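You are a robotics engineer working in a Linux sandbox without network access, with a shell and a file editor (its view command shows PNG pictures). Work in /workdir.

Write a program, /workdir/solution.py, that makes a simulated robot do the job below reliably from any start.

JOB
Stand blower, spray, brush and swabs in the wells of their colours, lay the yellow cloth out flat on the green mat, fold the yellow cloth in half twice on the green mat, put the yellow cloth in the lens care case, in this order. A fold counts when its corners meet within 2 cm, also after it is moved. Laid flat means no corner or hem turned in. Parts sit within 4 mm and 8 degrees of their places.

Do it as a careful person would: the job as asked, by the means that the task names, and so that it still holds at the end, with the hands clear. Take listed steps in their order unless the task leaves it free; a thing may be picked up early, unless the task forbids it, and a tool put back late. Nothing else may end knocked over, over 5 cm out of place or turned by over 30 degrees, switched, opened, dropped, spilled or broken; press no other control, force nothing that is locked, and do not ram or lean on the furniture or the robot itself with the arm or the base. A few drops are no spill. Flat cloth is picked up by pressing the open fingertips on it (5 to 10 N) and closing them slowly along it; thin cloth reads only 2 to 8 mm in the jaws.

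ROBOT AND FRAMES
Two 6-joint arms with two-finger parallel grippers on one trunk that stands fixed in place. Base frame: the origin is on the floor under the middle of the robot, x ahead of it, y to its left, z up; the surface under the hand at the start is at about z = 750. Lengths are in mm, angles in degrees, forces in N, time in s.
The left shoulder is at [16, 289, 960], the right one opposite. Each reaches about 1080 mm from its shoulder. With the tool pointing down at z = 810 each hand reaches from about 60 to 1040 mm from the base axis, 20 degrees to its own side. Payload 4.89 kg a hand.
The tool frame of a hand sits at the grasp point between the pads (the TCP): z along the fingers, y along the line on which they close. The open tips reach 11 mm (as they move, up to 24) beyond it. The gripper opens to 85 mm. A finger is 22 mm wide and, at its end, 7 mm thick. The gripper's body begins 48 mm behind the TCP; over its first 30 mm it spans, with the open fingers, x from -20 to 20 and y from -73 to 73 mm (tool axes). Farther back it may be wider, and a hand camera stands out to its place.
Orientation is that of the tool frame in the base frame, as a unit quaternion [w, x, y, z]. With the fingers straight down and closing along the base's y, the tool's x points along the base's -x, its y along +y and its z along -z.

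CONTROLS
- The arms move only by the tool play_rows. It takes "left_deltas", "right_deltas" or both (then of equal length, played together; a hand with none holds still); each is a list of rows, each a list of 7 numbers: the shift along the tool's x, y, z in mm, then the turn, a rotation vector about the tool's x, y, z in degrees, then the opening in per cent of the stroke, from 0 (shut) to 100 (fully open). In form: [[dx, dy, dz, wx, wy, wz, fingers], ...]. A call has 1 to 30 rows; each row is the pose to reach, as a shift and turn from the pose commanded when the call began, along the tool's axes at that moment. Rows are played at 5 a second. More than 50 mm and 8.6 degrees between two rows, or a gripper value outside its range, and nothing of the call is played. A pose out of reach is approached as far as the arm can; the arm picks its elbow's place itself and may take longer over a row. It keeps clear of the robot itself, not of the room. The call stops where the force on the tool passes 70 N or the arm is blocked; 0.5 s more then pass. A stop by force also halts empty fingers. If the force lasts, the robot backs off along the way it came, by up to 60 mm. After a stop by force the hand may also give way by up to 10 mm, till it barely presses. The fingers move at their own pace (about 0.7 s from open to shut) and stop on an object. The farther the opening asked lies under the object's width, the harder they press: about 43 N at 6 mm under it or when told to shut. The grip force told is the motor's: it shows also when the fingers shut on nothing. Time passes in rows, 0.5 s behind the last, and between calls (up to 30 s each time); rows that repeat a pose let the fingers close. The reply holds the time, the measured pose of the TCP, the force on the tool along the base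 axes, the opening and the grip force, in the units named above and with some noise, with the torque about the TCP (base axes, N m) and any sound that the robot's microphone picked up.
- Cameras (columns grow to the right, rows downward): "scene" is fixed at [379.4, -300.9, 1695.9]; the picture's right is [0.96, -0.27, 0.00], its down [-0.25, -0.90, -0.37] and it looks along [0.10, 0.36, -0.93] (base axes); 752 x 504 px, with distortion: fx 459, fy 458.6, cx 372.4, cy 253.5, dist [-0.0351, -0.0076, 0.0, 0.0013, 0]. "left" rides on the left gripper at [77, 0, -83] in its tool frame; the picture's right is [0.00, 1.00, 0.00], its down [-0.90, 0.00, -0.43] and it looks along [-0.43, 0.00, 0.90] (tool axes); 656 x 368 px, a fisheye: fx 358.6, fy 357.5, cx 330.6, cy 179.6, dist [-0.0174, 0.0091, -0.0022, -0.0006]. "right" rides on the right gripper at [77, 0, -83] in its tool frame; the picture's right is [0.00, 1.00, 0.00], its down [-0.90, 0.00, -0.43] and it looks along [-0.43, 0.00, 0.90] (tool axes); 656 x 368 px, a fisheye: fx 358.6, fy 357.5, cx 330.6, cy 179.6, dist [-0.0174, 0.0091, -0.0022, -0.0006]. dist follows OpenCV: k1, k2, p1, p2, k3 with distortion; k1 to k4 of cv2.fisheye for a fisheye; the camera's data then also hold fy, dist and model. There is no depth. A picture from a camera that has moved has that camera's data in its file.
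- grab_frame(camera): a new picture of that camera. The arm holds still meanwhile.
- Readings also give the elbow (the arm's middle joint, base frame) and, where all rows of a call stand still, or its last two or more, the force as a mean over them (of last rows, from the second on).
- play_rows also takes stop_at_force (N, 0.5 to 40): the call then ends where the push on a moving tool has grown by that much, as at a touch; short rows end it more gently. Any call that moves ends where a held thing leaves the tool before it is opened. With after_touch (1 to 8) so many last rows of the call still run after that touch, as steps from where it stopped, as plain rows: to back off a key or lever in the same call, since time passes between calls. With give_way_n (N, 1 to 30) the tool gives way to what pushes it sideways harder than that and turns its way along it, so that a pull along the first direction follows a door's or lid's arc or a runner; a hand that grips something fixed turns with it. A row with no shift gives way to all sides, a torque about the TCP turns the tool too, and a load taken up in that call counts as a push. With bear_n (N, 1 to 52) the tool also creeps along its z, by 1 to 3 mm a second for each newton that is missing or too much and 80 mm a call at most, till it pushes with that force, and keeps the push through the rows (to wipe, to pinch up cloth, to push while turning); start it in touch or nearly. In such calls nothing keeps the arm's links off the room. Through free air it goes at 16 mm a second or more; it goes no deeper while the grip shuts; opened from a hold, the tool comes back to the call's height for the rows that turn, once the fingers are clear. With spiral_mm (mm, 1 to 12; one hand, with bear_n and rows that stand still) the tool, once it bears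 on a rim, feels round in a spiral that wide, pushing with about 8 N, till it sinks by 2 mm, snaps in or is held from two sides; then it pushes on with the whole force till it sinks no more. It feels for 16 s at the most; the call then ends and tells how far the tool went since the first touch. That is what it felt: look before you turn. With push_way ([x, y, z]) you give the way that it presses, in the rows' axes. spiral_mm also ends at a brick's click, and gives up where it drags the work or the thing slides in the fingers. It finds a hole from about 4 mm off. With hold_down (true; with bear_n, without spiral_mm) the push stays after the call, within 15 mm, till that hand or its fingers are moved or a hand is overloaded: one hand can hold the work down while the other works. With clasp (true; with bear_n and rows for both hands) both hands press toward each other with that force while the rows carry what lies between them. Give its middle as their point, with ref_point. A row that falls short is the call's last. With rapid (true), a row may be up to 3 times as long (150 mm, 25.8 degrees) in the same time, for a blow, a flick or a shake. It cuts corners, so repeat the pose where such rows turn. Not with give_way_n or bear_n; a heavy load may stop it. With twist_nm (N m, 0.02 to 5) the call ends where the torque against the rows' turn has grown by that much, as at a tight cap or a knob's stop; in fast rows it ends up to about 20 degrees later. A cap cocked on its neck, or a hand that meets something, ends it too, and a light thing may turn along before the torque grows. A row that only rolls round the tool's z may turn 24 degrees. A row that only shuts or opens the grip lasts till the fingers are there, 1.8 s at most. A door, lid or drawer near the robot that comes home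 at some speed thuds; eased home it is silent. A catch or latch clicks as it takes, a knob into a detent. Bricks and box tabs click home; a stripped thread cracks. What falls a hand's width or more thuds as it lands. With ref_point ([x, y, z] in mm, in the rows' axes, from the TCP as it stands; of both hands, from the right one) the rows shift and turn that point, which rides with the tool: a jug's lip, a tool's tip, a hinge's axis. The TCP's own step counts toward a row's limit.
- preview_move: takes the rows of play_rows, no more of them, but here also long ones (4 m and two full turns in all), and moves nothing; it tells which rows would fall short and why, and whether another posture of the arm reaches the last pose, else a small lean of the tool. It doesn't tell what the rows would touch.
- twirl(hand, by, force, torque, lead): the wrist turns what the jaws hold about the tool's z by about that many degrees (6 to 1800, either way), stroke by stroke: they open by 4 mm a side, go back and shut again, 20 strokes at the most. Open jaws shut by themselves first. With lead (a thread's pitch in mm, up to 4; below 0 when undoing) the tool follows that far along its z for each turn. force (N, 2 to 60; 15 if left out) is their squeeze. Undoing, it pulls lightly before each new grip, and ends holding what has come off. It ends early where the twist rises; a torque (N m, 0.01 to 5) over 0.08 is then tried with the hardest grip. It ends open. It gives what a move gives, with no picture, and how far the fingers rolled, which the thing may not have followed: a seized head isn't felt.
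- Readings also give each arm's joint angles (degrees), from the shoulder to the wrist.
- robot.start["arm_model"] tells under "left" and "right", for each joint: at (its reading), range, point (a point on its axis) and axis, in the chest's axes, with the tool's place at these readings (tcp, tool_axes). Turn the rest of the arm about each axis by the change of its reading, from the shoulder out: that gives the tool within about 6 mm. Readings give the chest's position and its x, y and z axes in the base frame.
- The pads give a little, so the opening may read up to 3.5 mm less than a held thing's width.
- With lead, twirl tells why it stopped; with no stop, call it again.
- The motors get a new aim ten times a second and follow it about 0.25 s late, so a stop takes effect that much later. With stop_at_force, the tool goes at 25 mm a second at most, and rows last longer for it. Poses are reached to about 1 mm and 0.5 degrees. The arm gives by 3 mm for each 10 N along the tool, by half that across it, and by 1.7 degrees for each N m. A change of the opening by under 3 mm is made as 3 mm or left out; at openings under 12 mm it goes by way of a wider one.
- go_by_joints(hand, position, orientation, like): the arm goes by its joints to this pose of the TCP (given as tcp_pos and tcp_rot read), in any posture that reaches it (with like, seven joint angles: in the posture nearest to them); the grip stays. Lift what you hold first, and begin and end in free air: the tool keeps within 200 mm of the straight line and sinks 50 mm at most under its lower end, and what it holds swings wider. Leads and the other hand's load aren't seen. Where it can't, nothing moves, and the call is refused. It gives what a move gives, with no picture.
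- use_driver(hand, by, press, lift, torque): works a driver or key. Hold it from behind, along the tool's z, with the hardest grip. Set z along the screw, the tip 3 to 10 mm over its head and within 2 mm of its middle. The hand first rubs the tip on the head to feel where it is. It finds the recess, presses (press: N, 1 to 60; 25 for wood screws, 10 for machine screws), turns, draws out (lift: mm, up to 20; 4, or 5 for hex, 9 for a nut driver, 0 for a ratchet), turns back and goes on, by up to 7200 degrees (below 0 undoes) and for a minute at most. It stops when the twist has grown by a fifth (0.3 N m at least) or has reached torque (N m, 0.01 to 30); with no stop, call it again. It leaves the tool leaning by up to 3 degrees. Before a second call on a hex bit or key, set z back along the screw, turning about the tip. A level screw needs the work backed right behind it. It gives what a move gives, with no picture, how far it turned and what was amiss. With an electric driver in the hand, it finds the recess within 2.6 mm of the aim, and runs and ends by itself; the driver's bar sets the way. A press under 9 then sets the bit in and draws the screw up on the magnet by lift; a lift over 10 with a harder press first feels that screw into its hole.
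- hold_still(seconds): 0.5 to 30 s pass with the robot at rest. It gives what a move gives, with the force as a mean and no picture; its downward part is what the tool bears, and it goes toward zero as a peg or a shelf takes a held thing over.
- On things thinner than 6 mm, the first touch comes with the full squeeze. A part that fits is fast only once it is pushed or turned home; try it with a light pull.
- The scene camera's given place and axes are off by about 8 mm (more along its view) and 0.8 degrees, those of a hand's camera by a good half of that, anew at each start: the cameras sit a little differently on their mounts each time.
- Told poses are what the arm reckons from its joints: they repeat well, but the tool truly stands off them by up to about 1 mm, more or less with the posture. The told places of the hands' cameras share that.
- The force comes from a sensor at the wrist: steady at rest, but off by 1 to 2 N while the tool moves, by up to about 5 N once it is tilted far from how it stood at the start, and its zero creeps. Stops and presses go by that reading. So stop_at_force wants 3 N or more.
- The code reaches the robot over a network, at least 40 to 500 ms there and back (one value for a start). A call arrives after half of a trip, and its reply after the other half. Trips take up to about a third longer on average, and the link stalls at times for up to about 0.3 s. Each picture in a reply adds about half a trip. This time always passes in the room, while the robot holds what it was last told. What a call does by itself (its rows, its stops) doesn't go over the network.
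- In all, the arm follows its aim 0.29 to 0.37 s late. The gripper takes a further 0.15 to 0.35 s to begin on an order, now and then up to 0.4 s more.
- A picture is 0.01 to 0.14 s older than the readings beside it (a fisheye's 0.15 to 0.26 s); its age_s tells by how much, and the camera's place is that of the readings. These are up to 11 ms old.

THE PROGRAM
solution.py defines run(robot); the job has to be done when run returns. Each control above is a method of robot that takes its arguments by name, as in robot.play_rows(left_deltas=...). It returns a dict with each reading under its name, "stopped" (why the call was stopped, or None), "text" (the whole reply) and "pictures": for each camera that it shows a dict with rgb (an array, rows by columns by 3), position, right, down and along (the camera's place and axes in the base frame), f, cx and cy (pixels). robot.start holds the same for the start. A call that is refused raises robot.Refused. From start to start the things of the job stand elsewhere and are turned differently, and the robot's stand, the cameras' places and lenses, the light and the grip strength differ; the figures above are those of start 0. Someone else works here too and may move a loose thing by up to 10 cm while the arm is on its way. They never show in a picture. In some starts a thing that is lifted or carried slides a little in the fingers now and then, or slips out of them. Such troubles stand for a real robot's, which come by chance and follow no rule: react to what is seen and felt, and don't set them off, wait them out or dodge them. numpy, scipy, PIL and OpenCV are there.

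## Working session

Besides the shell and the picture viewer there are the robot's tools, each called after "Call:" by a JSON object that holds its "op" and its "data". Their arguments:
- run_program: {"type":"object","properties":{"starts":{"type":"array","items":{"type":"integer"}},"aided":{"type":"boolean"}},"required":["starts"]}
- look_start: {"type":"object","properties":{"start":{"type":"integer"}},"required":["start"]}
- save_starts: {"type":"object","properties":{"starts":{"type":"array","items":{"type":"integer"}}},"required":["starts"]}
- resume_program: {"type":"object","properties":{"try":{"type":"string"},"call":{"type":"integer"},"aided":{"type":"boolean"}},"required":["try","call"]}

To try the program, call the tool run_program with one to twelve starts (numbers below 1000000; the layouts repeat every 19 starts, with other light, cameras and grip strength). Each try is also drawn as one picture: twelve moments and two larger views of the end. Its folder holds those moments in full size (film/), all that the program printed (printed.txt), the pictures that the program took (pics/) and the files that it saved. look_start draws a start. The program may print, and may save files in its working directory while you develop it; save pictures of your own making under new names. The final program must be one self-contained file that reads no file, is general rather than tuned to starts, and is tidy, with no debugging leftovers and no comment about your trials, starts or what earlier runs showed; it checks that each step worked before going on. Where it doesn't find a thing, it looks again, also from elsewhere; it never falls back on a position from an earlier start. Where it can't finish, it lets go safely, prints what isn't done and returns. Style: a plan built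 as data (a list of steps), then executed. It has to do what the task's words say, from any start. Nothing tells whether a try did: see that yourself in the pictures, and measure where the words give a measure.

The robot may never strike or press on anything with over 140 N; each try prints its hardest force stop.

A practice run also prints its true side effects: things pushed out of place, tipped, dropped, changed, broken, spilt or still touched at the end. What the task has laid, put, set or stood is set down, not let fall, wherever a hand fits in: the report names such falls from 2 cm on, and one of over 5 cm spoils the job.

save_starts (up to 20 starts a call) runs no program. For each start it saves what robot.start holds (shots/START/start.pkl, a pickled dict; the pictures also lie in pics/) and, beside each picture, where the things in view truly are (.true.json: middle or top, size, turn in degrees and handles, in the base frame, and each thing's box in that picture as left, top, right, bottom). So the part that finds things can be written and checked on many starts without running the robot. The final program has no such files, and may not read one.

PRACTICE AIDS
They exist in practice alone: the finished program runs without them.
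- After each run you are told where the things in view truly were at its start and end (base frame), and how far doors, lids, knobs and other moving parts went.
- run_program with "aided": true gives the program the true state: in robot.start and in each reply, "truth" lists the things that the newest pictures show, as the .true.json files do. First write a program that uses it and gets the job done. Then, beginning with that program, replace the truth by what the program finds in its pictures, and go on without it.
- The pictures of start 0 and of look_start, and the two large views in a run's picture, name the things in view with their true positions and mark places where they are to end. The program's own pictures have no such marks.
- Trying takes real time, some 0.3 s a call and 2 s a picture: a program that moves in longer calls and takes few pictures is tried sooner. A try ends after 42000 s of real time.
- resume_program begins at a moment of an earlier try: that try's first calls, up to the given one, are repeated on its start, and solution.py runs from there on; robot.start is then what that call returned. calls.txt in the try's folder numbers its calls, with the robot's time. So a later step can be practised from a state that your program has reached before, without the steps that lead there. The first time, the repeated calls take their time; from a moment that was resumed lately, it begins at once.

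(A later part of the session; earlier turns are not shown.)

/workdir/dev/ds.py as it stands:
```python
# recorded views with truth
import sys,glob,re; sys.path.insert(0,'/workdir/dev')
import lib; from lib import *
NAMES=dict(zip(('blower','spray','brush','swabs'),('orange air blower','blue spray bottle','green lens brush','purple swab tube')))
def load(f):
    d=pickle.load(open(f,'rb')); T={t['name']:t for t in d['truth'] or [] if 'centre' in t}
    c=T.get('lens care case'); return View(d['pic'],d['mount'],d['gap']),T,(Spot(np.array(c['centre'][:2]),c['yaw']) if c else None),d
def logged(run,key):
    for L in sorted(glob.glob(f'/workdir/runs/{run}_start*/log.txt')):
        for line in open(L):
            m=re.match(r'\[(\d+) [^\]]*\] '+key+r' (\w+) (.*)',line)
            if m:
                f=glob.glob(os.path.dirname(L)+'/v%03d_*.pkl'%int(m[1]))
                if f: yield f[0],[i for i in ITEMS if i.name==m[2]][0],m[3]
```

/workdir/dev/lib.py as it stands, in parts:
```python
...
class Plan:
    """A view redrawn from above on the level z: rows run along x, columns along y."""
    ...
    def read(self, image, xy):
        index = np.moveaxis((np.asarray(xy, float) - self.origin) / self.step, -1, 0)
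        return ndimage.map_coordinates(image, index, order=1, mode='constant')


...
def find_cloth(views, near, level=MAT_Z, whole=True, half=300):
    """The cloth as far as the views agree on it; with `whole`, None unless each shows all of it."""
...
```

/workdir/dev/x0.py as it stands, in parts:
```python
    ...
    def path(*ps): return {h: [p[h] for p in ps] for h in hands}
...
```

```bash
cd /workdir; sed -n 380,542p dev/src/20_vision.py; cat /tmp/mk18.py; cat dev/mock.py; python -c "
import pickle
d=pickle.load(open('runs/007_start64/state_spread0.pkl','rb')); print(d['bench'], d['aim'], d['mounts'].keys())"; sed -n 130,140p runs/007_start64/calls.txt | cut -c1-150
```

```text
    def drawing(self, sight):
        """A window of the picture, and the number of the part that each of its pixels would show."""
        middles = sight.foot + self.heights[:, None] * sight.axis
        uv = self.view.project(middles[:, None] + self.radii[:, None, None] * (CIRCLE[::3] @ np.linalg.svd(sight.axis[None])[2][1:]))
        low, high = (np.int32(np.clip(edge, 0, self.paint.shape[::-1])) for edge in (uv.min(axis=(0, 1)) - 8, uv.max(axis=(0, 1)) + 8))
        parts = np.zeros(np.maximum(high - low, 0)[::-1], np.uint8)
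        for k in self.pieces[::1 if (self.view.eye - middles[1]) @ sight.axis > 0 else -1] if parts.size else []:
            cv2.fillConvexPoly(parts, hull(uv[k:k + 2] - low), int(self.numbers[k]), shift=3)
        return np.s_[low[1]:high[1], low[0]:high[0]], parts

    def overlap(self, sight):
        """The share that the patch and the drawn body have in common."""
        window, parts = self.drawing(sight)
        body = ((parts == 1) | (parts == 0) & self.well[window]) & (self.telling[window] > 0)
        common = self.paint[window][body].sum()
        return common / max(body.sum() + (self.paint[window].sum() * 3 + self.area) / 4 - common, 1)

    def head_contrast(self, sight):
        """How much the place of the drawn head differs from what is round it, 0 to 1."""
        window, parts = self.drawing(sight)
        head = (parts > 1) & (self.telling[window] > 0)
        beside = ndimage.binary_dilation(head, iterations=6) & ~ndimage.binary_dilation(parts > 0, iterations=2)
        if head.sum() < 10 or beside.sum() < 10:
            return 0.0
        logs = np.log(self.view.rgb[window] + 20.0)
        return np.minimum(norm(logs[head][:, None] - logs[beside][::4]).min(axis=1) * 3, 1).mean()

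    def pixels(self):
        return np.argwhere(self.paint > 0.5)[:, ::-1]


def fit_item(views, item, near, case):
    """How an item stands or lies, from views at some distance from each other; None if it is not there."""
    patches = [Patch(view, item, at(near, TABLE_Z + 25), case) for view in views]
    if min(patch.area for patch in patches) < 100:
        return None
    height = min(np.arange(TABLE_Z + 8, TABLE_Z + 70, 2),
                 key=lambda z: np.ptp([p.view.on_level(p.pixels().mean(axis=0), z)[0] for p in patches], axis=0).sum())
    middle, way = line_through(np.concatenate([p.view.on_level(p.pixels()[::5], height) for p in patches]))
    fits = []
    for seed in (UP, at(way, 0), at(-way, 0)):
        def sight(x):
            axis = swung(seed, x[3:])
            return Sight(x[:3] - axis * item.parts[0][1][-1][0] / 2, axis)

        best = [*middle, height, 0, 0]
        for scale in (1.0, 0.4):
            best, overlap = climb(lambda x: np.mean([p.overlap(sight(x)) for p in patches]), best, scale * np.array([4, 4, 4, 15, 15]))
        fits.append((overlap + 0.3 * np.mean([p.head_contrast(sight(best)) for p in patches]), overlap, sight(best)))
    note('fits', [(round(float(f[0]), 2), round(float(f[1]), 2), f[2].foot.round(), f[2].axis.round(2)) for f in fits])
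    _, overlap, found = max(fits, key=lambda fit: fit[0])
    return found if overlap > 0.55 else None


def stands_at(view, item, foot, case, tilt):
    """Whether a view shows an item on a place, upright within an angle."""
    seated = foot[2] == CASE_FLOOR_Z
    patch = Patch(view, item, foot + 38 * UP, case, seated)

    def sight(x):
        return Sight(foot + at(x[2:], 0), swung(UP, x[:2]))

    best, share = climb(lambda x: patch.overlap(sight(x)) - 0.004 * norm(x[2:]) ** 2, np.zeros(4), [4, 4, 1, 1])
    note('stands', item.name, norm(best[:2]), best[2:], share)
    return share > (0.65 if seated else 0.5) and norm(best[:2]) < tilt


def slid_by(view, item, foot, case):
    """How far a held item has slid down from where its foot should be; None if it is far down or askew."""
    patch = Patch(view, item, foot + 30 * UP, case)
    overlap, slide = max((patch.overlap(Sight(foot - slide * UP, UP)), slide) for slide in range(-3, 20))
    note('slid', item.name, slide, overlap)
    return slide if overlap > (0.6 if item.colour == 'orange' else 0.8) and slide < 9 else None


# ---------------------------------------------------------------- the cloth

CLOTH_SIDE = 246.0
SPACING = 2.0       # between the points of an outline

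# inward: heading of the bisector into the cloth; rise: how far two views of it differ, nil where it lies flat.
Corner = namedtuple('Corner', 'tip inward angle rise index')
# outline: anticlockwise from above; middle, size, angle: the smallest rectangle round it.
Cloth = namedtuple('Cloth', 'outline corners area middle size angle')


def cross(a, b):
    return a[..., 0] * b[..., 1] - a[..., 1] * b[..., 0]


def area_of(outline):
    return cross(outline, np.roll(outline, -1, axis=0)).sum() / 2


def line_through(points):
    """A point and the direction of the best line through points."""
    middle = points.mean(axis=0)
    way = np.linalg.svd(points - middle, full_matrices=False)[2][0]
    return middle, way * np.sign(way @ (points[-1] - points[0]))


def meeting(a, b):
    return a[0] + a[1] * cross(b[0] - a[0], b[1]) / cross(a[1], b[1])


def yellow_patch(plan):
    yellow = ndimage.binary_opening(is_colour(cv2.GaussianBlur(plan.rgb, (0, 0), 0.8), 'yellow'), np.ones((3, 3)))
    return ndimage.binary_fill_holes(largest_patch(yellow & plan.seen))


def outline_of(plan, patch):
    contours, _ = cv2.findContours(patch.astype(np.uint8), cv2.RETR_EXTERNAL, cv2.CHAIN_APPROX_NONE)
    points = ndimage.gaussian_filter1d(plan.place(contours[0][:, 0]), 1.5, axis=0, mode='wrap')
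    points = points if area_of(points) > 0 else points[::-1]
    points = np.vstack([points, points[:1]])
    along = np.concatenate([[0], np.cumsum(norm(np.diff(points, axis=0)))])
    return np.column_stack([np.interp(np.arange(0, along[-1], SPACING), along, c) for c in points.T])


def corners_of(outline, rises):
    """The pointed places of an outline."""
    before, after = outline - np.roll(outline, 9, axis=0), np.roll(outline, -9, axis=0) - outline
    turns = np.degrees(np.arctan2(cross(before, after), (before * after).sum(axis=1)))
    rises = ndimage.uniform_filter1d(rises, 31, mode='wrap')
    corners = []
    for index in np.flatnonzero((turns > 35) & (turns == ndimage.maximum_filter1d(turns, 15, mode='wrap'))):
        one, two = (line_through(outline.take(index + way * np.arange(2, 17), axis=0, mode='wrap')) for way in (1, -1))
        angle = wrap(heading(two[1]) - heading(one[1]), 180)
        if 20 < angle < 150:
            tip = meeting(one, two)
            tip = tip if norm(tip - outline[index]) < 5 else outline[index]
            corners.append(Corner(tip, heading(one[1]) + angle / 2, angle, rises[index], index))
    return corners


def find_cloth(views, near, level=MAT_Z, whole=True, half=300):
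    """The cloth as far as the views agree on it; with `whole`, None unless each shows all of it."""
    plans = [Plan(view, near, half, level + 2) for view in views]
    patches = [yellow_patch(plan) for plan in plans]
    if whole and any((patch & ~ndimage.binary_erosion(plan.seen, iterations=3)).any() for plan, patch in zip(plans, patches)):
        return None
    common = largest_patch(np.all(patches, axis=0))
    if common.sum() < 3000:
        return None
    outline = outline_of(plans[0], common)
    rises = plans[0].read(ndimage.distance_transform_edt(np.any(patches, axis=0)), outline) - 1
    middle, size, angle = cv2.minAreaRect(outline.astype(np.float32))
    size = size[::-1] if abs(wrap(angle, 0, 180)) > 45 else size
    return Cloth(outline, corners_of(outline, rises), common.sum(), np.array(middle), np.array(size), wrap(angle, 0, 90))


def corner_near(cloth, xy, within):
    corners = [c for c in (cloth.corners if cloth else []) if norm(c.tip - xy) < within]
    return min(corners, key=lambda c: norm(c.tip - xy), default=None)


def is_flat(cloth, allowance, most=16):
    """Four square corners, a full side apart: no corner or hem is turned in. Ripples may take an allowance off a side."""
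    tips = np.array([c.tip for c in cloth.corners if abs(c.angle - 90) < 12 + allowance]).reshape(-1, 2)
    short = most if most > 16 else 8 + min(allowance, 8)
    return (len(tips) == 4 and np.abs(norm(tips - np.roll(tips, 1, axis=0)) - CLOTH_SIDE).max() < short
            and cloth.area > CLOTH_SIDE * (CLOTH_SIDE - short + 2))
import sys; sys.argv=['x','152']; sys.path.insert(0,'/workdir/dev')
from mock import *
exec(open('/workdir/dev/e18.py').read(), lib.__dict__)
Mock.preview_move=lambda s,**k: {'text':'ok'}
path='/workdir/runs/007_start64/state_room.pkl'
def bench(shapes):
    m=Mock(shapes,pickle.load(open(path,'rb'))['readings']); b=load_state(Spy(m),path); b.rig.mounts={}; return b,m
lib.locate_case=lambda bench,hand,view=None: bench.case
lib.find_case=lambda *a: None
V0=dict(V)
def stage(f,shapes,pushes=()):
    b,m=bench(shapes); pushes=list(pushes); po=lib.push_out; di=lib.smooth; db=lib.dab
    def p(*a): po(*a); m.shapes=pushes.pop(0)
    def d(*a): di(*a); m.shapes=pushes.pop(0)
    lib.push_out=p; lib.smooth=d
    if f is not lay_flat: see_cloth(b,shapes[0].mean(0))
    f(b); lib.push_out=po; lib.smooth=di; print('done',f.__name__,round(DEV['t']),end='; ')
for st in (152,153,155,156):
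    V.update(V0); V.update(tol=36,**lib.TABLE[st]); print('\n',st,end=' ')
    stage(lay_flat,[rec('007_start64/v117'),rec('007_start49/v161'),box_corners([495,2],[215,246],2) if V['flat']=='B' else box_corners([564,2],[232,246],2)],[[box_corners([545,2],[246,246],1)]])
    stage(fold_once,[box_corners([545,2],[246,246],1),box_corners([505,-4],[124,246],18)])
    stage(fold_again,[box_corners([505,-4],[124,246],18)],[[box_corners([468,-4],[124,246],18),box_corners([487,-62],[126,126],18)]])
    b,m=bench([0]); tray=on_case(b.case,TRAY_MIDDLE)
    if V['pack']=='A': stage(pack,[box_corners([487,-62],[126,126],18)],[[box_corners([435,-60],[126,126],-3),box_corners(tray,[126,126],b.case.angle)]])
    else: stage(pack,[box_corners([487,-62],[126,126],18),box_corners(tray,[126,126],b.case.angle)])
lib.seize=lambda *a: False
b,m=bench([box_corners([600,-300],[100,100],0)]); it=ITEMS[2]; b.stood=list(ITEMS[:2])
print(fetch(b,it,Sight(at(on_case(b.case,(85,-70)),768),at(unit(b.case.angle+90),0))),on_case(b.case,(85,-35)),on_case(b.case,(0,-35)))
b.rig.go('left',Pose(at([500,100],850),0.,15.)); set_down(b,'left',it); print(b.loose)
import sys, os; sys.path.insert(0,'/workdir'); sys.path.insert(0,'/workdir/dev')
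os.makedirs('/tmp/mock_start%s'%(sys.argv[1] if len(sys.argv)>1 else 0),exist_ok=True); os.chdir('/tmp/mock_start%s'%(sys.argv[1] if len(sys.argv)>1 else 0))
import lib; from lib import *
st=pickle.load(open('/workdir/shots/7/start.pkl','rb'))
CAM=np.array([[0,1,0],[-.9026,0,-.4305],[-.4305,0,.9026]]).T
class Mock:
    class Refused(Exception): pass
    def __init__(s,shapes,readings):
        s.start={**st,**readings}; s.r={k:v for k,v in s.start.items() if k!='pictures'}; s.shapes=shapes; s.t=0; s.held=False
    def pose(s,h):
        w,x,y,z=s.r[h+'_tcp_rot']; return np.array(s.r[h+'_tcp_pos'],float),Rot.from_quat([x,y,z,w])
    def play_rows(s,**k):
        stopped=None
        for h in HANDS:
            rows=k.get(h+'_deltas')
            if not rows: continue
            assert 1<=len(rows)<=30
            p,R=s.pose(h); last=(np.zeros(3),Rot.identity())
            if 'stop_at_force' in k: rows=rows[:max(len(rows)//5,1)]; stopped='touch'
            for r in rows:
                q=Rot.from_rotvec(r[3:6],degrees=True)
                assert norm(r[:3]-last[0])<=50 and np.degrees((last[1].inv()*q).magnitude())<=8.6,(r,last)
                last=(np.array(r[:3]),q)
            p=p+R.apply(last[0]); R=R*last[1]; g=rows[-1][6]*.85
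            if 'bear_n' in k: p[2]=777
            if p[2]<772: print('LOW',h,p)
            if g==0: s.held=True
            if g>0 and s.held and s.r[h+'_width']<3: s.held=False; s.shapes=s.shapes[1:] or s.shapes
            x,y,z,w=R.as_quat(); s.r.update({h+'_tcp_pos':p.tolist(),h+'_tcp_rot':[w,x,y,z],h+'_width':max(g,2.)})
        s.t+=len(k.get("left_deltas") or k["right_deltas"])*.2+.7
        return {**s.r,'stopped':stopped,'text':'','time_s':s.t}
    def grab_frame(s,camera):
        pic=dict(st['pictures'][camera])
        if camera!='scene':
            p,R=s.pose(camera); pic['position']=p+R.apply([77,0,-83]); A=R.as_matrix()@CAM
            pic['right'],pic['down'],pic['along']=A.T
        v=View(pic); H,W=v.rgb.shape[:2]; px=np.stack(np.meshgrid(np.arange(W),np.arange(H)),-1).reshape(-1,2)
        xy=v.on_level(px,754); im=np.zeros((H*W,3),np.uint8)+[110,50,35]
        im[box_distance(xy,[544,10],MAT_SIZE)<0]=[70,140,95]
        poly=s.shapes[0]
        if s.held and len(s.shapes)==3: poly=box_corners([545,55],[124,150],2)
        im=im.reshape(H,W,3).astype(np.uint8)
        if len(poly)==4: poly=np.concatenate([np.linspace(a,b,30) for a,b in zip(poly,np.roll(poly,-1,0))])
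        uv=v.project(np.column_stack([poly,np.full(len(poly),754)])); uv=uv[uv[:,0]>-999]
        if len(uv): cv2.fillPoly(im,[np.int32(uv*16)],(230,185,50),shift=4)
        pic['rgb']=im
        return {'pictures':{camera:pic},'time_s':s.t}
def rec(n):
    d=pickle.load(open(f'/workdir/runs/{n}_right.pkl','rb')); t=[x for x in d['truth'] if x['name']=='yellow cloth'][0]; m=[x for x in d['truth'] if x['name']=='green mat'][0]
    return find_cloth([View(d['pic'],d['mount'])],t['centre'][:2]).outline[::2]-m['top'][:2]+[544,10]
if __name__=='__main__':
    shapes=[rec('007_start64/v106'),rec('007_start64/v117'),rec('007_start49/v161'),rec('007_start73/v178'),rec('007_start64/v137')+[0,20],box_corners([545,5],[124,246],2),box_corners([545,66],[128,130],2),box_corners([550,290],[128,130],-19)]
    path='/workdir/runs/007_start64/state_room.pkl'
    b=load_state(Spy(Mock(shapes,pickle.load(open(path,'rb'))['readings'])),path); b.rig.mounts={}
    lib.locate_case=lambda bench,hand,view=None: bench.case
    for f in (lay_flat,fold_once,fold_again,pack): f(b); print('done',f.__name__,DEV['t'])
    hang_out(b,b.cloth,0); b.cloth=see_cloth(b,b.cloth.middle); give_up_hold(b); print(search_cloth(b))
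{'mat': ('Spot', (array([542.14337939,   8.98169948]), 0.0)), 'case': ('Spot', (array([559.58374988, 325.75110594]), np.float64(-18.824977383595524))), 'case_home': array([559.46674805, 176.65286402]), 'loose': {}, 'stood': ['blower', 'spray', 'brush', 'swabs'], 'heap': array([[ 552.14337939, -401.01830052],
       [ 552.14337939, -391.01830052],
       [ 552.14337939, -381.01830052],
       [ 552.14337939, -371.01830052],
       [ 562.14337939, -401.01830052],
       [ 562.14337939, -391.01830052],
       [ 562.14337939, -381.01830052],
       [ 562.14337939, -371.01830052],
       [ 562.14337939, -361.01830052],
       [ 562.14337939, -351.01830052],
       [ 572.14337939, -401.01830052],
       [ 572.14337939, -391.01830052],
       [ 572.14337939, -381.01830052],
       [ 572.14337939, -371.01830052],
       [ 572.14337939, -361.01830052],
       [ 572.14337939, -351.01830052],
       [ 572.14337939, -341.01830052],
       [ 572.14337939, -251.01830052],
       [ 582.14337939, -401.01830052],
       [ 582.14337939, -391.01830052],
       [ 582.14337939, -381.01830052],
       [ 582.14337939, -371.01830052],
       [ 582.14337939, -361.01830052],
       [ 582.14337939, -351.01830052],
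       [ 582.14337939, -341.01830052],
       [ 582.14337939, -331.01830052],
       [ 582.14337939, -281.01830052],
       [ 582.14337939, -271.01830052],
       [ 582.14337939, -261.01830052],
       [ 582.14337939, -251.01830052],
       [ 582.14337939, -241.01830052],
       [ 582.14337939, -231.01830052],
       [ 582.14337939, -221.01830052],
       [ 592.14337939, -401.01830052],
       [ 592.14337939, -391.01830052],
       [ 592.14337939, -381.01830052],
       [ 592.14337939, -371.01830052],
       [ 592.14337939, -361.01830052],
       [ 592.14337939, -351.01830052],
       [ 592.14337939, -341.01830052],
       [ 592.14337939, -331.01830052],
       [ 592.14337939, -301.01830052],
       [ 592.14337939, -291.01830052],
       [ 592.14337939, -281.01830052],
       [ 592.14337939, -271.01830052],
       [ 592.14337939, -261.01830052],
       [ 592.14337939, -251.01830052],
       [ 592.14337939, -241.01830052],
       [ 592.14337939, -231.01830052],
       [ 592.14337939, -221.01830052],
       [ 592.14337939, -211.01830052],
       [ 602.14337939, -411.01830052],
       [ 602.14337939, -401.01830052],
       [ 602.14337939, -391.01830052],
       [ 602.14337939, -381.01830052],
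       [ 602.14337939, -371.01830052],
       [ 602.14337939, -361.01830052],
       [ 602.14337939, -351.01830052],
       [ 602.14337939, -341.01830052],
       [ 602.14337939, -331.01830052],
       [ 602.14337939, -321.01830052],
       [ 602.14337939, -311.01830052],
       [ 602.14337939, -301.01830052],
       [ 602.14337939, -291.01830052],
       [ 602.14337939, -281.01830052],
       [ 602.14337939, -271.01830052],
       [ 602.14337939, -261.01830052],
       [ 602.14337939, -251.01830052],
       [ 602.14337939, -241.01830052],
       [ 602.14337939, -231.01830052],
       [ 602.14337939, -221.01830052],
       [ 602.14337939, -211.01830052],
       [ 602.14337939, -201.01830052],
       [ 612.14337939, -411.01830052],
       [ 612.14337939, -401.01830052],
       [ 612.14337939, -391.01830052],
       [ 612.14337939, -381.01830052],
       [ 612.14337939, -371.01830052],
       [ 612.14337939, -361.01830052],
       [ 612.14337939, -351.01830052],
       [ 612.14337939, -341.01830052],
       [ 612.14337939, -331.01830052],
       [ 612.14337939, -321.01830052],
       [ 612.14337939, -311.01830052],
       [ 612.14337939, -301.01830052],
       [ 612.14337939, -291.01830052],
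       [ 612.14337939, -281.01830052],
       [ 612.14337939, -271.01830052],
       [ 612.14337939, -261.01830052],
       [ 612.14337939, -251.01830052],
       [ 612.14337939, -231.01830052],
       [ 612.14337939, -221.01830052],
       [ 612.14337939, -211.01830052],
       [ 612.14337939, -201.01830052],
       [ 612.14337939, -191.01830052],
       [ 622.14337939, -411.01830052],
       [ 622.14337939, -401.01830052],
       [ 622.14337939, -391.01830052],
       [ 622.14337939, -381.01830052],
       [ 622.14337939, -371.01830052],
       [ 622.14337939, -361.01830052],
       [ 622.14337939, -351.01830052],
       [ 622.14337939, -341.01830052],
       [ 622.14337939, -331.01830052],
       [ 622.14337939, -321.01830052],
       [ 622.14337939, -311.01830052],
       [ 622.14337939, -301.01830052],
       [ 622.14337939, -291.01830052],
       [ 622.14337939, -281.01830052],
       [ 622.14337939, -251.01830052],
       [ 622.14337939, -231.01830052],
       [ 622.14337939, -221.01830052],
       [ 622.14337939, -211.01830052],
       [ 622.14337939, -201.01830052],
       [ 632.14337939, -391.01830052],
       [ 632.14337939, -381.01830052],
       [ 632.14337939, -371.01830052],
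       [ 632.14337939, -361.01830052],
       [ 632.14337939, -351.01830052],
       [ 632.14337939, -341.01830052],
       [ 632.14337939, -331.01830052],
       [ 632.14337939, -321.01830052],
       [ 632.14337939, -311.01830052],
       [ 632.14337939, -301.01830052],
       [ 632.14337939, -291.01830052],
       [ 632.14337939, -281.01830052],
       [ 632.14337939, -271.01830052],
       [ 632.14337939, -261.01830052],
       [ 632.14337939, -251.01830052],
       [ 642.14337939, -371.01830052],
       [ 642.14337939, -361.01830052],
       [ 642.14337939, -351.01830052],
       [ 642.14337939, -341.01830052],
       [ 642.14337939, -331.01830052],
       [ 642.14337939, -321.01830052],
       [ 642.14337939, -311.01830052],
       [ 642.14337939, -301.01830052],
       [ 642.14337939, -291.01830052],
       [ 642.14337939, -281.01830052],
       [ 642.14337939, -271.01830052],
       [ 642.14337939, -261.01830052],
       [ 652.14337939, -361.01830052],
       [ 652.14337939, -351.01830052],
       [ 652.14337939, -341.01830052],
       [ 652.14337939, -331.01830052],
       [ 652.14337939, -321.01830052],
       [ 652.14337939, -311.01830052],
       [ 652.14337939, -301.01830052],
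       [ 652.14337939, -291.01830052],
       [ 652.14337939, -281.01830052],
       [ 652.14337939, -271.01830052],
       [ 652.14337939, -261.01830052],
       [ 662.14337939, -351.01830052],
       [ 662.14337939, -341.01830052],
       [ 662.14337939, -331.01830052],
       [ 662.14337939, -321.01830052],
       [ 662.14337939, -311.01830052],
       [ 662.14337939, -301.01830052],
       [ 662.14337939, -291.01830052],
       [ 662.14337939, -281.01830052],
       [ 662.14337939, -271.01830052],
       [ 662.14337939, -261.01830052],
       [ 672.14337939, -331.01830052],
       [ 672.14337939, -321.01830052],
       [ 672.14337939, -311.01830052],
       [ 672.14337939, -301.01830052],
       [ 672.14337939, -291.01830052],
       [ 672.14337939, -281.01830052],
       [ 672.14337939, -271.01830052],
       [ 682.14337939, -321.01830052],
       [ 682.14337939, -311.01830052],
       [ 682.14337939, -301.01830052],
       [ 682.14337939, -291.01830052],
       [ 682.14337939, -281.01830052],
       [ 682.14337939, -271.01830052],
       [ 692.14337939, -301.01830052],
       [ 692.14337939, -291.01830052],
       [ 692.14337939, -281.01830052],
       [ 702.14337939, -281.01830052]]), 'busy': None} {'left': (array([ 340.,  520., 1030.]), np.float64(0.0), np.float64(85.0), array([0., 0.])), 'right': (array([ 498. ,  -16.6, 1066.2]), np.float64(0.11459152082900914), np.float64(85.0), array([0.34354366, 0.22952567]))} dict_keys(['left', 'right', 'scene'])
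130 275.7 s grab_frame
131 275.8 s grab_frame
132 276.7 s play_rows
133 279.5 s play_rows
134 280.8 s play_rows
135 284.6 s play_rows
136 287.7 s play_rows
137 287.8 s grab_frame
138 291.6 s play_rows
139 292.9 s play_rows
140 294.2 s play_rows
```

```bash
cd /workdir/dev; cat cm.py | head -30; python cz.py 6 190 1.3 024:152:0:2 024:153:0:2 024:154:0:2 024:155:0:2 024:156:0:2 024:157:0:2 024:159:0:2 024:160:0:2 024:162:0:2 024:164:0:2 024:168:0:2 024:170:0:2
```

```text
# cm.py COLS files...: top views (x up, y left) with true corners and found corners
import sys; sys.path.insert(0,'/workdir')
from lib import *
def tile(f,half=190,step=1.0,z=754):
    d=pickle.load(open(f,'rb')); v=View(d['pic'],d['mount'],d['gap'])
    t=[x for x in (d['truth'] or []) if x['name']=='yellow cloth']
    if t: c=np.array(t[0]['centre'][:2])
    else:
        p=Plan(v,[600,0],500,z,4.0); c=p.xy[largest_patch(is_colour(p.rgb,'yellow'))].mean(0)
    p=Plan(v,c,half,z,step); im=np.ascontiguousarray(p.rgb[::-1,::-1]); n=len(im)-1
    px=lambda q:(int(n-(q[1]-p.origin[1])/step),int(n-(q[0]-p.origin[0])/step))
    if t:
        for k,q in enumerate(t[0]['own_corners']):
            cv2.circle(im,px(q),3,(255,0,0),-1); cv2.putText(im,str(k),px(q),0,0.5,(255,255,255),1)
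    o=find_cloth([v],c)
    if o is not None:
        for k in o.corners:
            if k.angle<125: cv2.line(im,px(k.tip),px(k.tip-unit(k.inward)*12),(0,0,255),2)
    cv2.putText(im,f.split('/')[-2][4:]+' '+f.split('/')[-1][:4]+(' %.2f'%t[0]['lies_open'] if t else ''),(4,16),0,0.5,(255,255,255),1)
    return im
def sheet(ims,cols):
    ims=ims+[ims[0]*0]*(-len(ims)%cols)
    cv2.imwrite('/tmp/m.jpg',np.vstack([np.hstack(ims[i:i+cols]) for i in range(0,len(ims),cols)])[...,::-1])
def seen_files(run,s,pat='outline'):
    import re,glob
    out=[]
    for l in open(f'/workdir/runs/{run}_start{s}/log.txt'):
        if re.search(r'\] '+pat,l): out+=glob.glob(f'/workdir/runs/{run}_start{s}/v{int(l[1:].split()[0]):03d}_*.pkl')
    return out
if __name__=='__main__':
```

View /tmp/m.jpg

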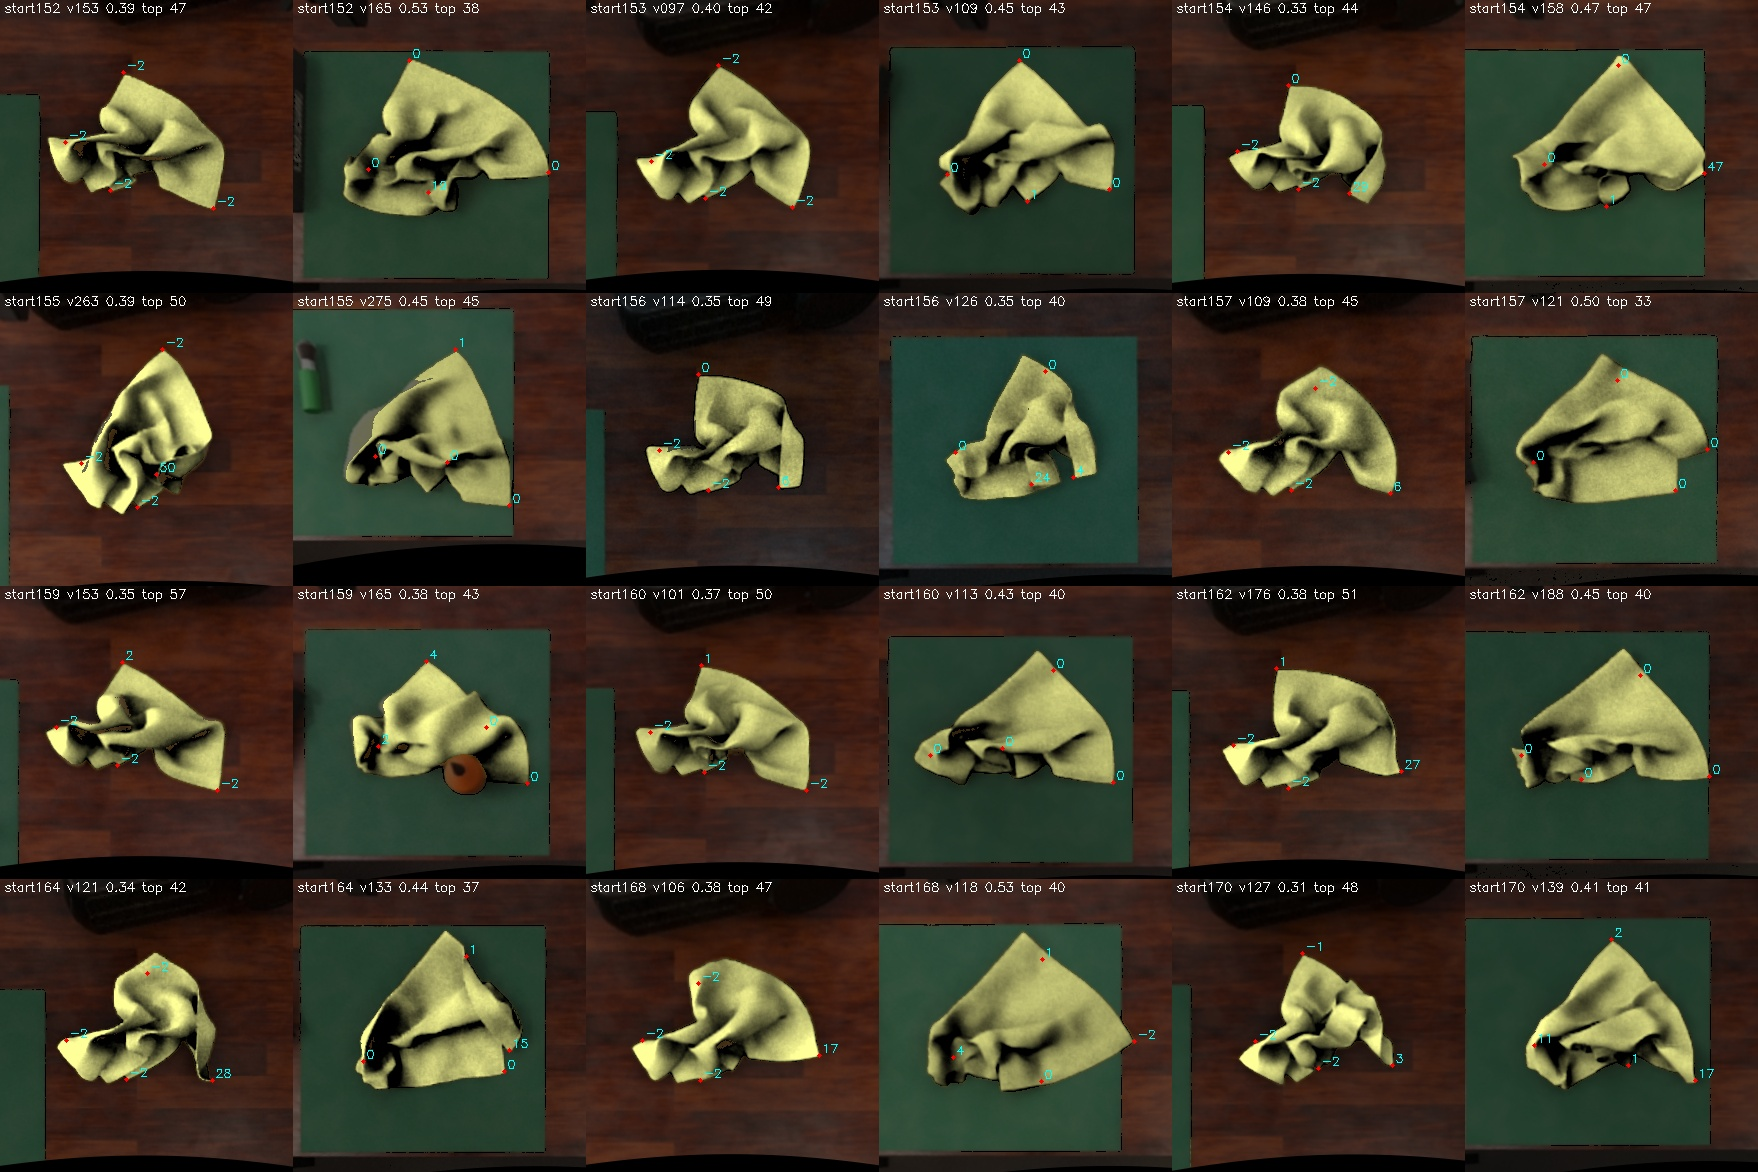

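```bash
cd /workdir; for s in 152 153 154 155 156 157 159 160 162 164 168 170; do echo "== $s"; grep -E "outline|hems|PINCH" runs/024_start$s/log.txt | sed -n '3,5p' | cut -d']' -f2- | cut -c1-330; done
```

```text
== 152
 outline area 0.52 [542.24  27.03] [210.   229.12] -30.16 [([483, 18], 92, 3.0, 36), ([529, -100], 90, 0.8, 2), ([681, 79], 94, 0.5, 2), ([545, 156], 106, 7.1, 24), ([500, 162], 105, 4.0, 46)]
 hems [(1.86, 40, 0, [[529, -100], [681, 79]]), (1.73, -65, 0, [[681, 79], [500, 162]]), (0.7, -60, 0, [[681, 79], [545, 156]]), (0.47, -21, 180, [[483, 18], [529, -100]])]
 PINCH [2.4, 2.4] [2.4, 2.4]
== 153
 outline area 0.43 [536.91 -15.69] [196.62 202.32] -37.86 [([482, 27], 147, 1.4, 40), ([490, -16], 109, 2.7, 4), ([502, -120], 82, 0.2, 2), ([587, -109], 130, 3.3, 84), ([671, -2], 97, 0.3, 0), ([542, 98], 116, 3.0, 19), ([507, 99], 127, 0.7, 18), ([473, 62], 120, 1.5, 58)]
 hems [(1.36, 55, 0, [[502, -120], [671, -2]]), (1.33, -58, 0, [[671, -2], [507, 99]]), (1.3, 1, 180, [[507, 99], [502, -120]]), (1.15, -8, 180, [[473, 62], [502, -120]])]
 PINCH [2.6, 2.6] [2.6, 2.6]
== 154
 outline area 0.45 [592.96  22.04] [185.   212.54] 41.52 [([538, 12], 123, 1.8, 15), ([555, -2], 145, 3.4, 35), ([578, -100], 122, 10.5, 11), ([610, -100], 141, 6.3, 43), ([732, 5], 78, 6.9, 14), ([605, 140], 111, 3.3, 35)]
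 hems [(0.81, -43, 0, [[732, 5], [605, 140]]), (0.19, 55, 0, [[578, -100], [732, 5]]), (0.15, 49, 0, [[610, -100], [732, 5]]), (-0.27, 6, 180, [[605, 140], [578, -100]])]
 PINCH [6.8, 2.9] [2.4, 2.9]
== 155
 PINCH [4.1] [3.5]
 outline area 0.41 [691.14  -4.64] [188.46 215.  ] -9.32 [([584, -97], 83, 1.1, 2), ([785, -27], 96, 0.3, 1), ([702, 79], 131, 6.5, 54), ([619, 110], 89, 1.6, 42), ([603, 9], 95, 2.6, 43), ([589, -37], 129, 0.5, 54)]
 hems [(1.88, 9, 180, [[619, 110], [584, -97]]), (1.63, 70, 0, [[584, -97], [785, -27]]), (1.42, -50, 0, [[785, -27], [619, 110]]), (0.29, 11, 180, [[619, 110], [589, -37]])]
== 156
 outline area 0.33 [519.1  111.05] [170.63 188.07] 17.4 [([451, 49], 89, 2.7, 17), ([456, 27], 91, 2.7, 4), ([460, 4], 89, 3.3, 28), ([615, 95], 87, 2.7, 33), ([482, 197], 94, 3.1, 12), ([431, 179], 111, 2.2, 58)]
 hems [(0.9, -65, 0, [[615, 95], [431, 179]]), (0.9, -52, 0, [[615, 95], [482, 197]]), (0.85, -9, 180, [[431, 179], [460, 4]]), (0.23, 59, 0, [[460, 4], [615, 95]])]
 PINCH [3.7, 8.7] [3.7, 2.3]
== 157
 outline area 0.5 [643.39  33.12] [214.1  189.46] -42.42 [([588, -47], 98, 1.0, 0), ([643, -92], 91, 2.9, 3), ([765, 45], 99, 3.1, 37), ([639, 156], 117, 3.8, 22), ([586, 129], 140, 2.4, 40)]
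 hems [(0.75, 41, 0, [[643, -92], [765, 45]]), (0.69, -48, 0, [[765, 45], [639, 156]]), (0.67, 0, 180, [[586, 129], [588, -47]]), (0.52, -14, 180, [[586, 129], [643, -92]])]
 PINCH [7.1, 2.1] [2.1, 1.7]
== 159
 outline area 0.34 [571.04 -11.86] [150.15 230.79] -3.08 [([488, -123], 82, 1.0, 1), ([649, 8], 96, 0.3, 2), ([573, 99], 75, 2.2, 46), ([506, 90], 118, 3.9, 35), ([490, -98], 101, 8.9, 23)]
 hems [(1.53, 4, 180, [[506, 90], [488, -123]]), (1.09, 50, 0, [[488, -123], [649, 8]]), (0.99, 20, 180, [[573, 99], [488, -123]]), (0.34, -60, 0, [[649, 8], [506, 90]])]
 PINCH [8.8, 2.4] [2.8, 2.4]
== 160
 outline area 0.41 [481.59  39.06] [190.45 217.76] 39.49 [([448, -74], 84, 1.0, 0), ([619, 21], 88, 4.1, 29), ([482, 176], 76, 5.8, 13), ([448, 125], 115, 2.6, 53), ([455, 40], 134, 2.1, 48)]
 hems [(1.94, 7, 180, [[482, 176], [448, -74]]), (1.25, -41, 0, [[619, 21], [482, 176]]), (1.12, 0, 180, [[448, 125], [448, -74]]), (0.8, 60, 0, [[448, -74], [619, 21]])]
 PINCH [6.8, 2.5] [2.5, 2.5]
== 162
 outline area 0.44 [627.14 -25.63] [195.91 210.77] 39.48 [([600, -150], 87, 0.8, 1), ([767, -41], 89, 3.7, 39), ([636, 102], 106, 2.3, 11), ([590, 77], 114, 3.5, 41)]
 hems [(1.67, -2, 180, [[590, 77], [600, -150]]), (1.42, 8, 180, [[636, 102], [600, -150]]), (1.24, -41, 0, [[767, -41], [636, 102]]), (1.23, 57, 0, [[600, -150], [767, -41]])]
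 PINCH [4.9, 2.3] [4.6, 2.3]
== 164
 outline area 0.43 [545.61  75.9 ] [215.8  170.01] -37.69 [([498, 2], 96, 0.4, 1), ([532, -11], 134, 3.8, 10), ([682, 74], 85, 4.7, 40), ([540, 187], 147, 4.6, 27), ([503, 198], 91, 2.2, 15), ([478, 159], 141, 3.1, 43)]
 hems [(1.41, -55, 0, [[682, 74], [503, 198]]), (1.13, 1, 180, [[503, 198], [498, 2]]), (0.77, 68, 0, [[498, 2], [682, 74]]), (0.63, -7, 180, [[478, 159], [498, 2]])]
 PINCH [3.2, 2.4] [3.2, 2.4]
== 168
 outline area 0.52 [685.04 -27.02] [221.94 196.92] -42.65 [([688, -166], 93, 0.4, 0), ([829, -25], 87, 4.0, 41), ([631, 84], 92, 5.0, 39), ([624, -6], 138, 2.4, 41)]
 hems [(1.84, -12, 180, [[631, 84], [688, -166]]), (1.6, 44, 0, [[688, -166], [829, -25]]), (0.7, -22, 180, [[624, -6], [688, -166]]), (0.61, -60, 0, [[829, -25], [631, 84]])]
 PINCH [2.4, 2.4] [2.4, 2.4]
== 170
 PINCH [4.0] [4.0]
 outline area 0.4 [472.49 113.82] [197.72 202.71] -39.81 [([424, 18], 53, 6.8, 0), ([611, 126], 94, 1.0, 0), ([447, 239], 114, 1.2, 28), ([416, 188], 112, 1.4, 64)]
 hems [(1.29, -55, 0, [[611, 126], [447, 239]]), (1.13, 5, 180, [[447, 239], [424, 18]]), (0.51, 60, 0, [[424, 18], [611, 126]]), (0.22, -2, 180, [[416, 188], [424, 18]])]
```

```bash
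cd /workdir/dev; python cz.py 7 190 1.45 024:159:2:7 024:160:2:9 024:162:2:9 024:168:2:9 024:155:2:4 024:164:2:6 024:154:2:5
```

```text
(no output)
```

View /tmp/m.jpg

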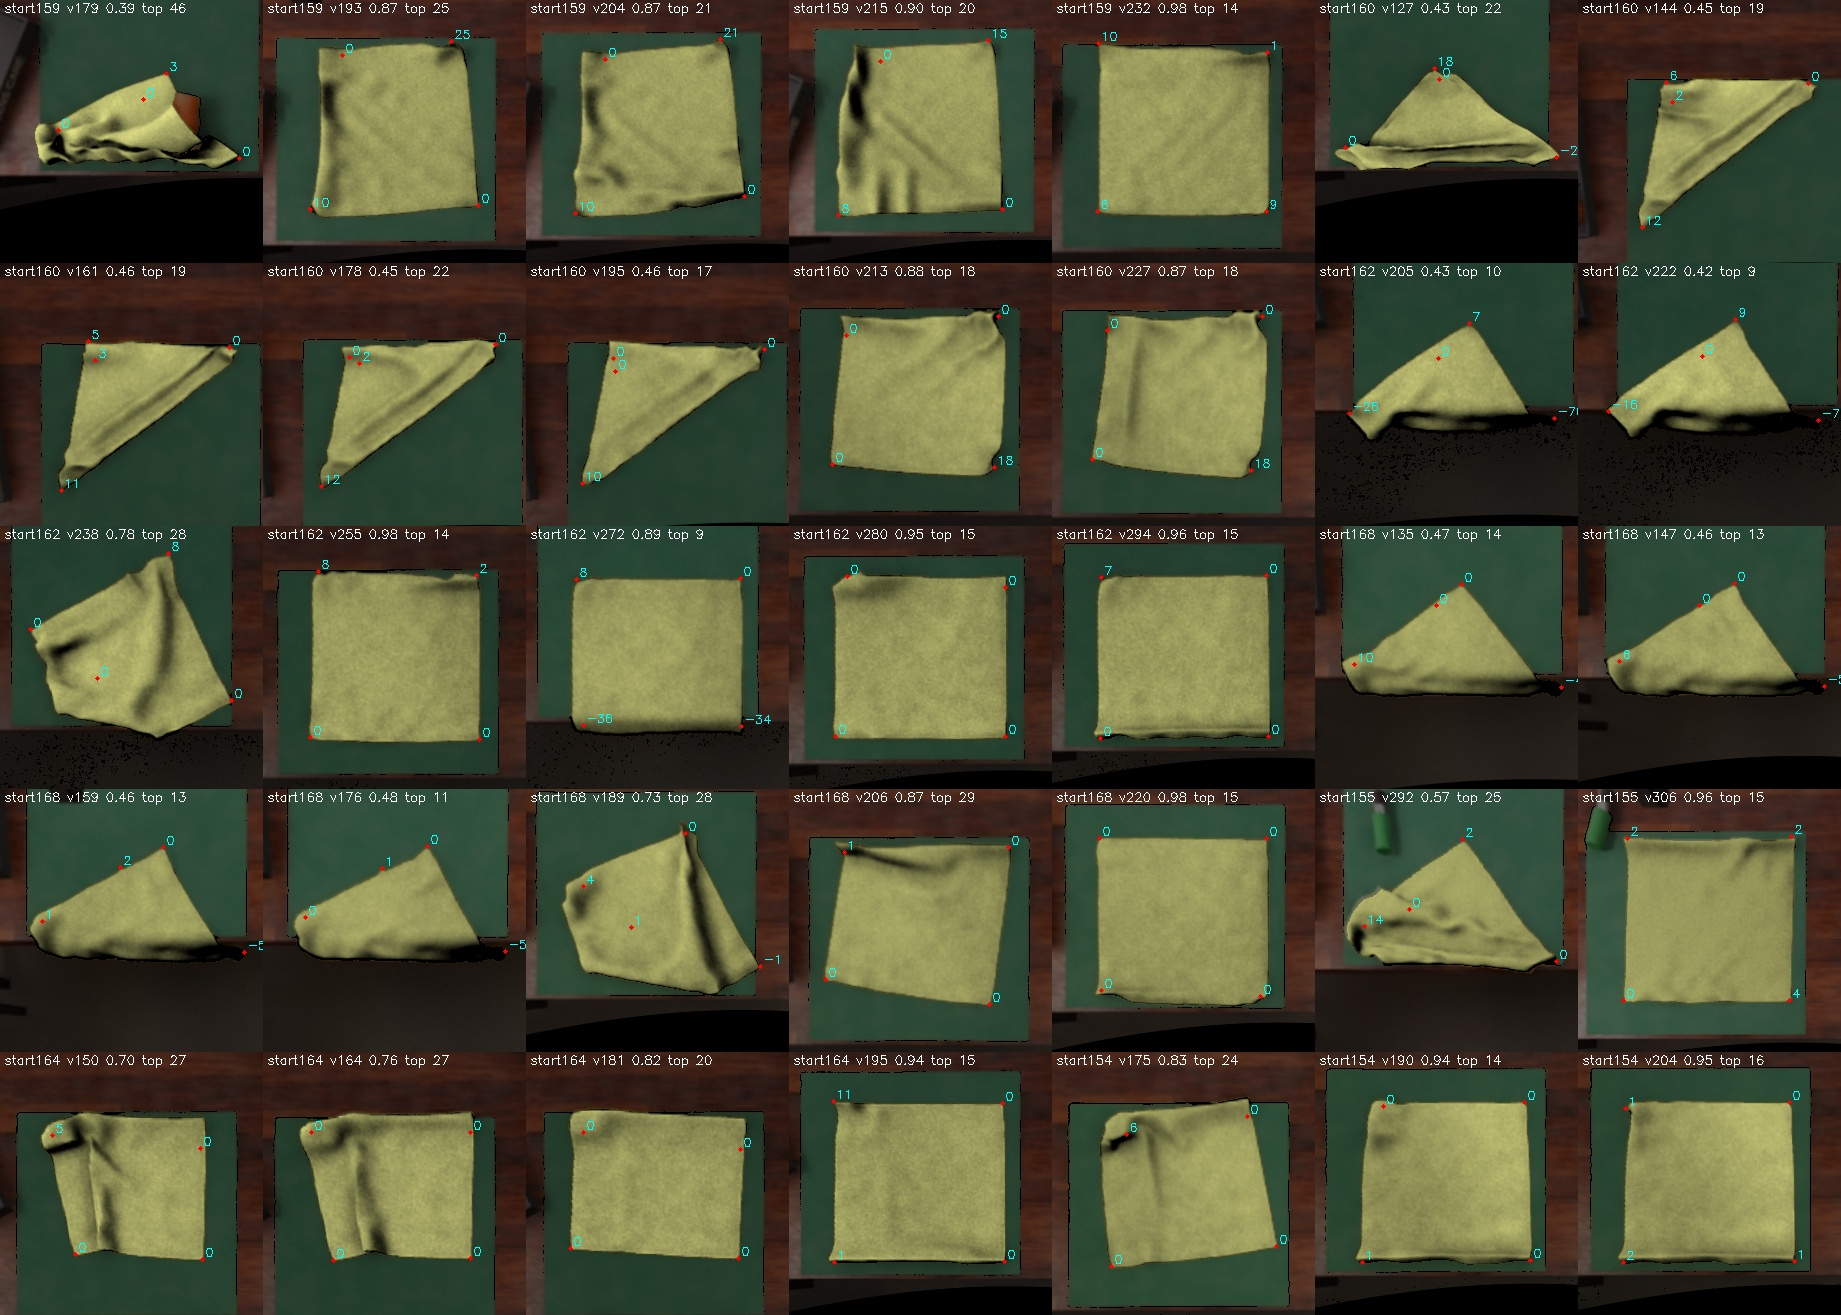

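```bash
cd /workdir/dev; cat > /tmp/hd.py <<'EOF'
import sys; sys.path.insert(0,'/workdir/dev')
from ds import *
out=[]
for L in sorted(glob.glob('/workdir/runs/0*_start*/log.txt')):
    run=int(L.split('/')[-2][:3])
    if run<17 or run in (20,21): continue
    lines=open(L).read().split('\n'); D=os.path.dirname(L); last=None
    for l in lines:
        m=re.match(r'\[(\d+) [^\]]*\] (\w+)',l)
        if not m: continue
        if m[2]=='outline': last=int(m[1])
        if m[2]=='hems' and last:
            fs=glob.glob(D+'/v%03d_left.pkl'%(last-1))+glob.glob(D+'/v%03d_*.pkl'%last)
            vs=[load(f) for f in fs]
            t=[x for x in vs[-1][3]['truth'] or [] if x['name']=='yellow cloth']
            if not t: continue
            t=t[0]; views=[v[0] for v in vs]; c=find_cloth(views,np.array(t['centre'][:2]))
            if c is None: continue
            p=Plan(views[0],c.middle,200,754,1.0)
            out.append(dict(tag=f'{run}:{D.split("start")[-1]}:{last}',cloth=c,true=np.array(t['own_corners'],float),open=t['lies_open'],rgb=p.rgb,origin=p.origin))
print(len(out)); pickle.dump(out,open('/tmp/hems.pkl','wb'))
EOF
time python /tmp/hd.py
```

```text
269
real	0m38.868s
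user	0m30.145s
sys	0m5.654s
```

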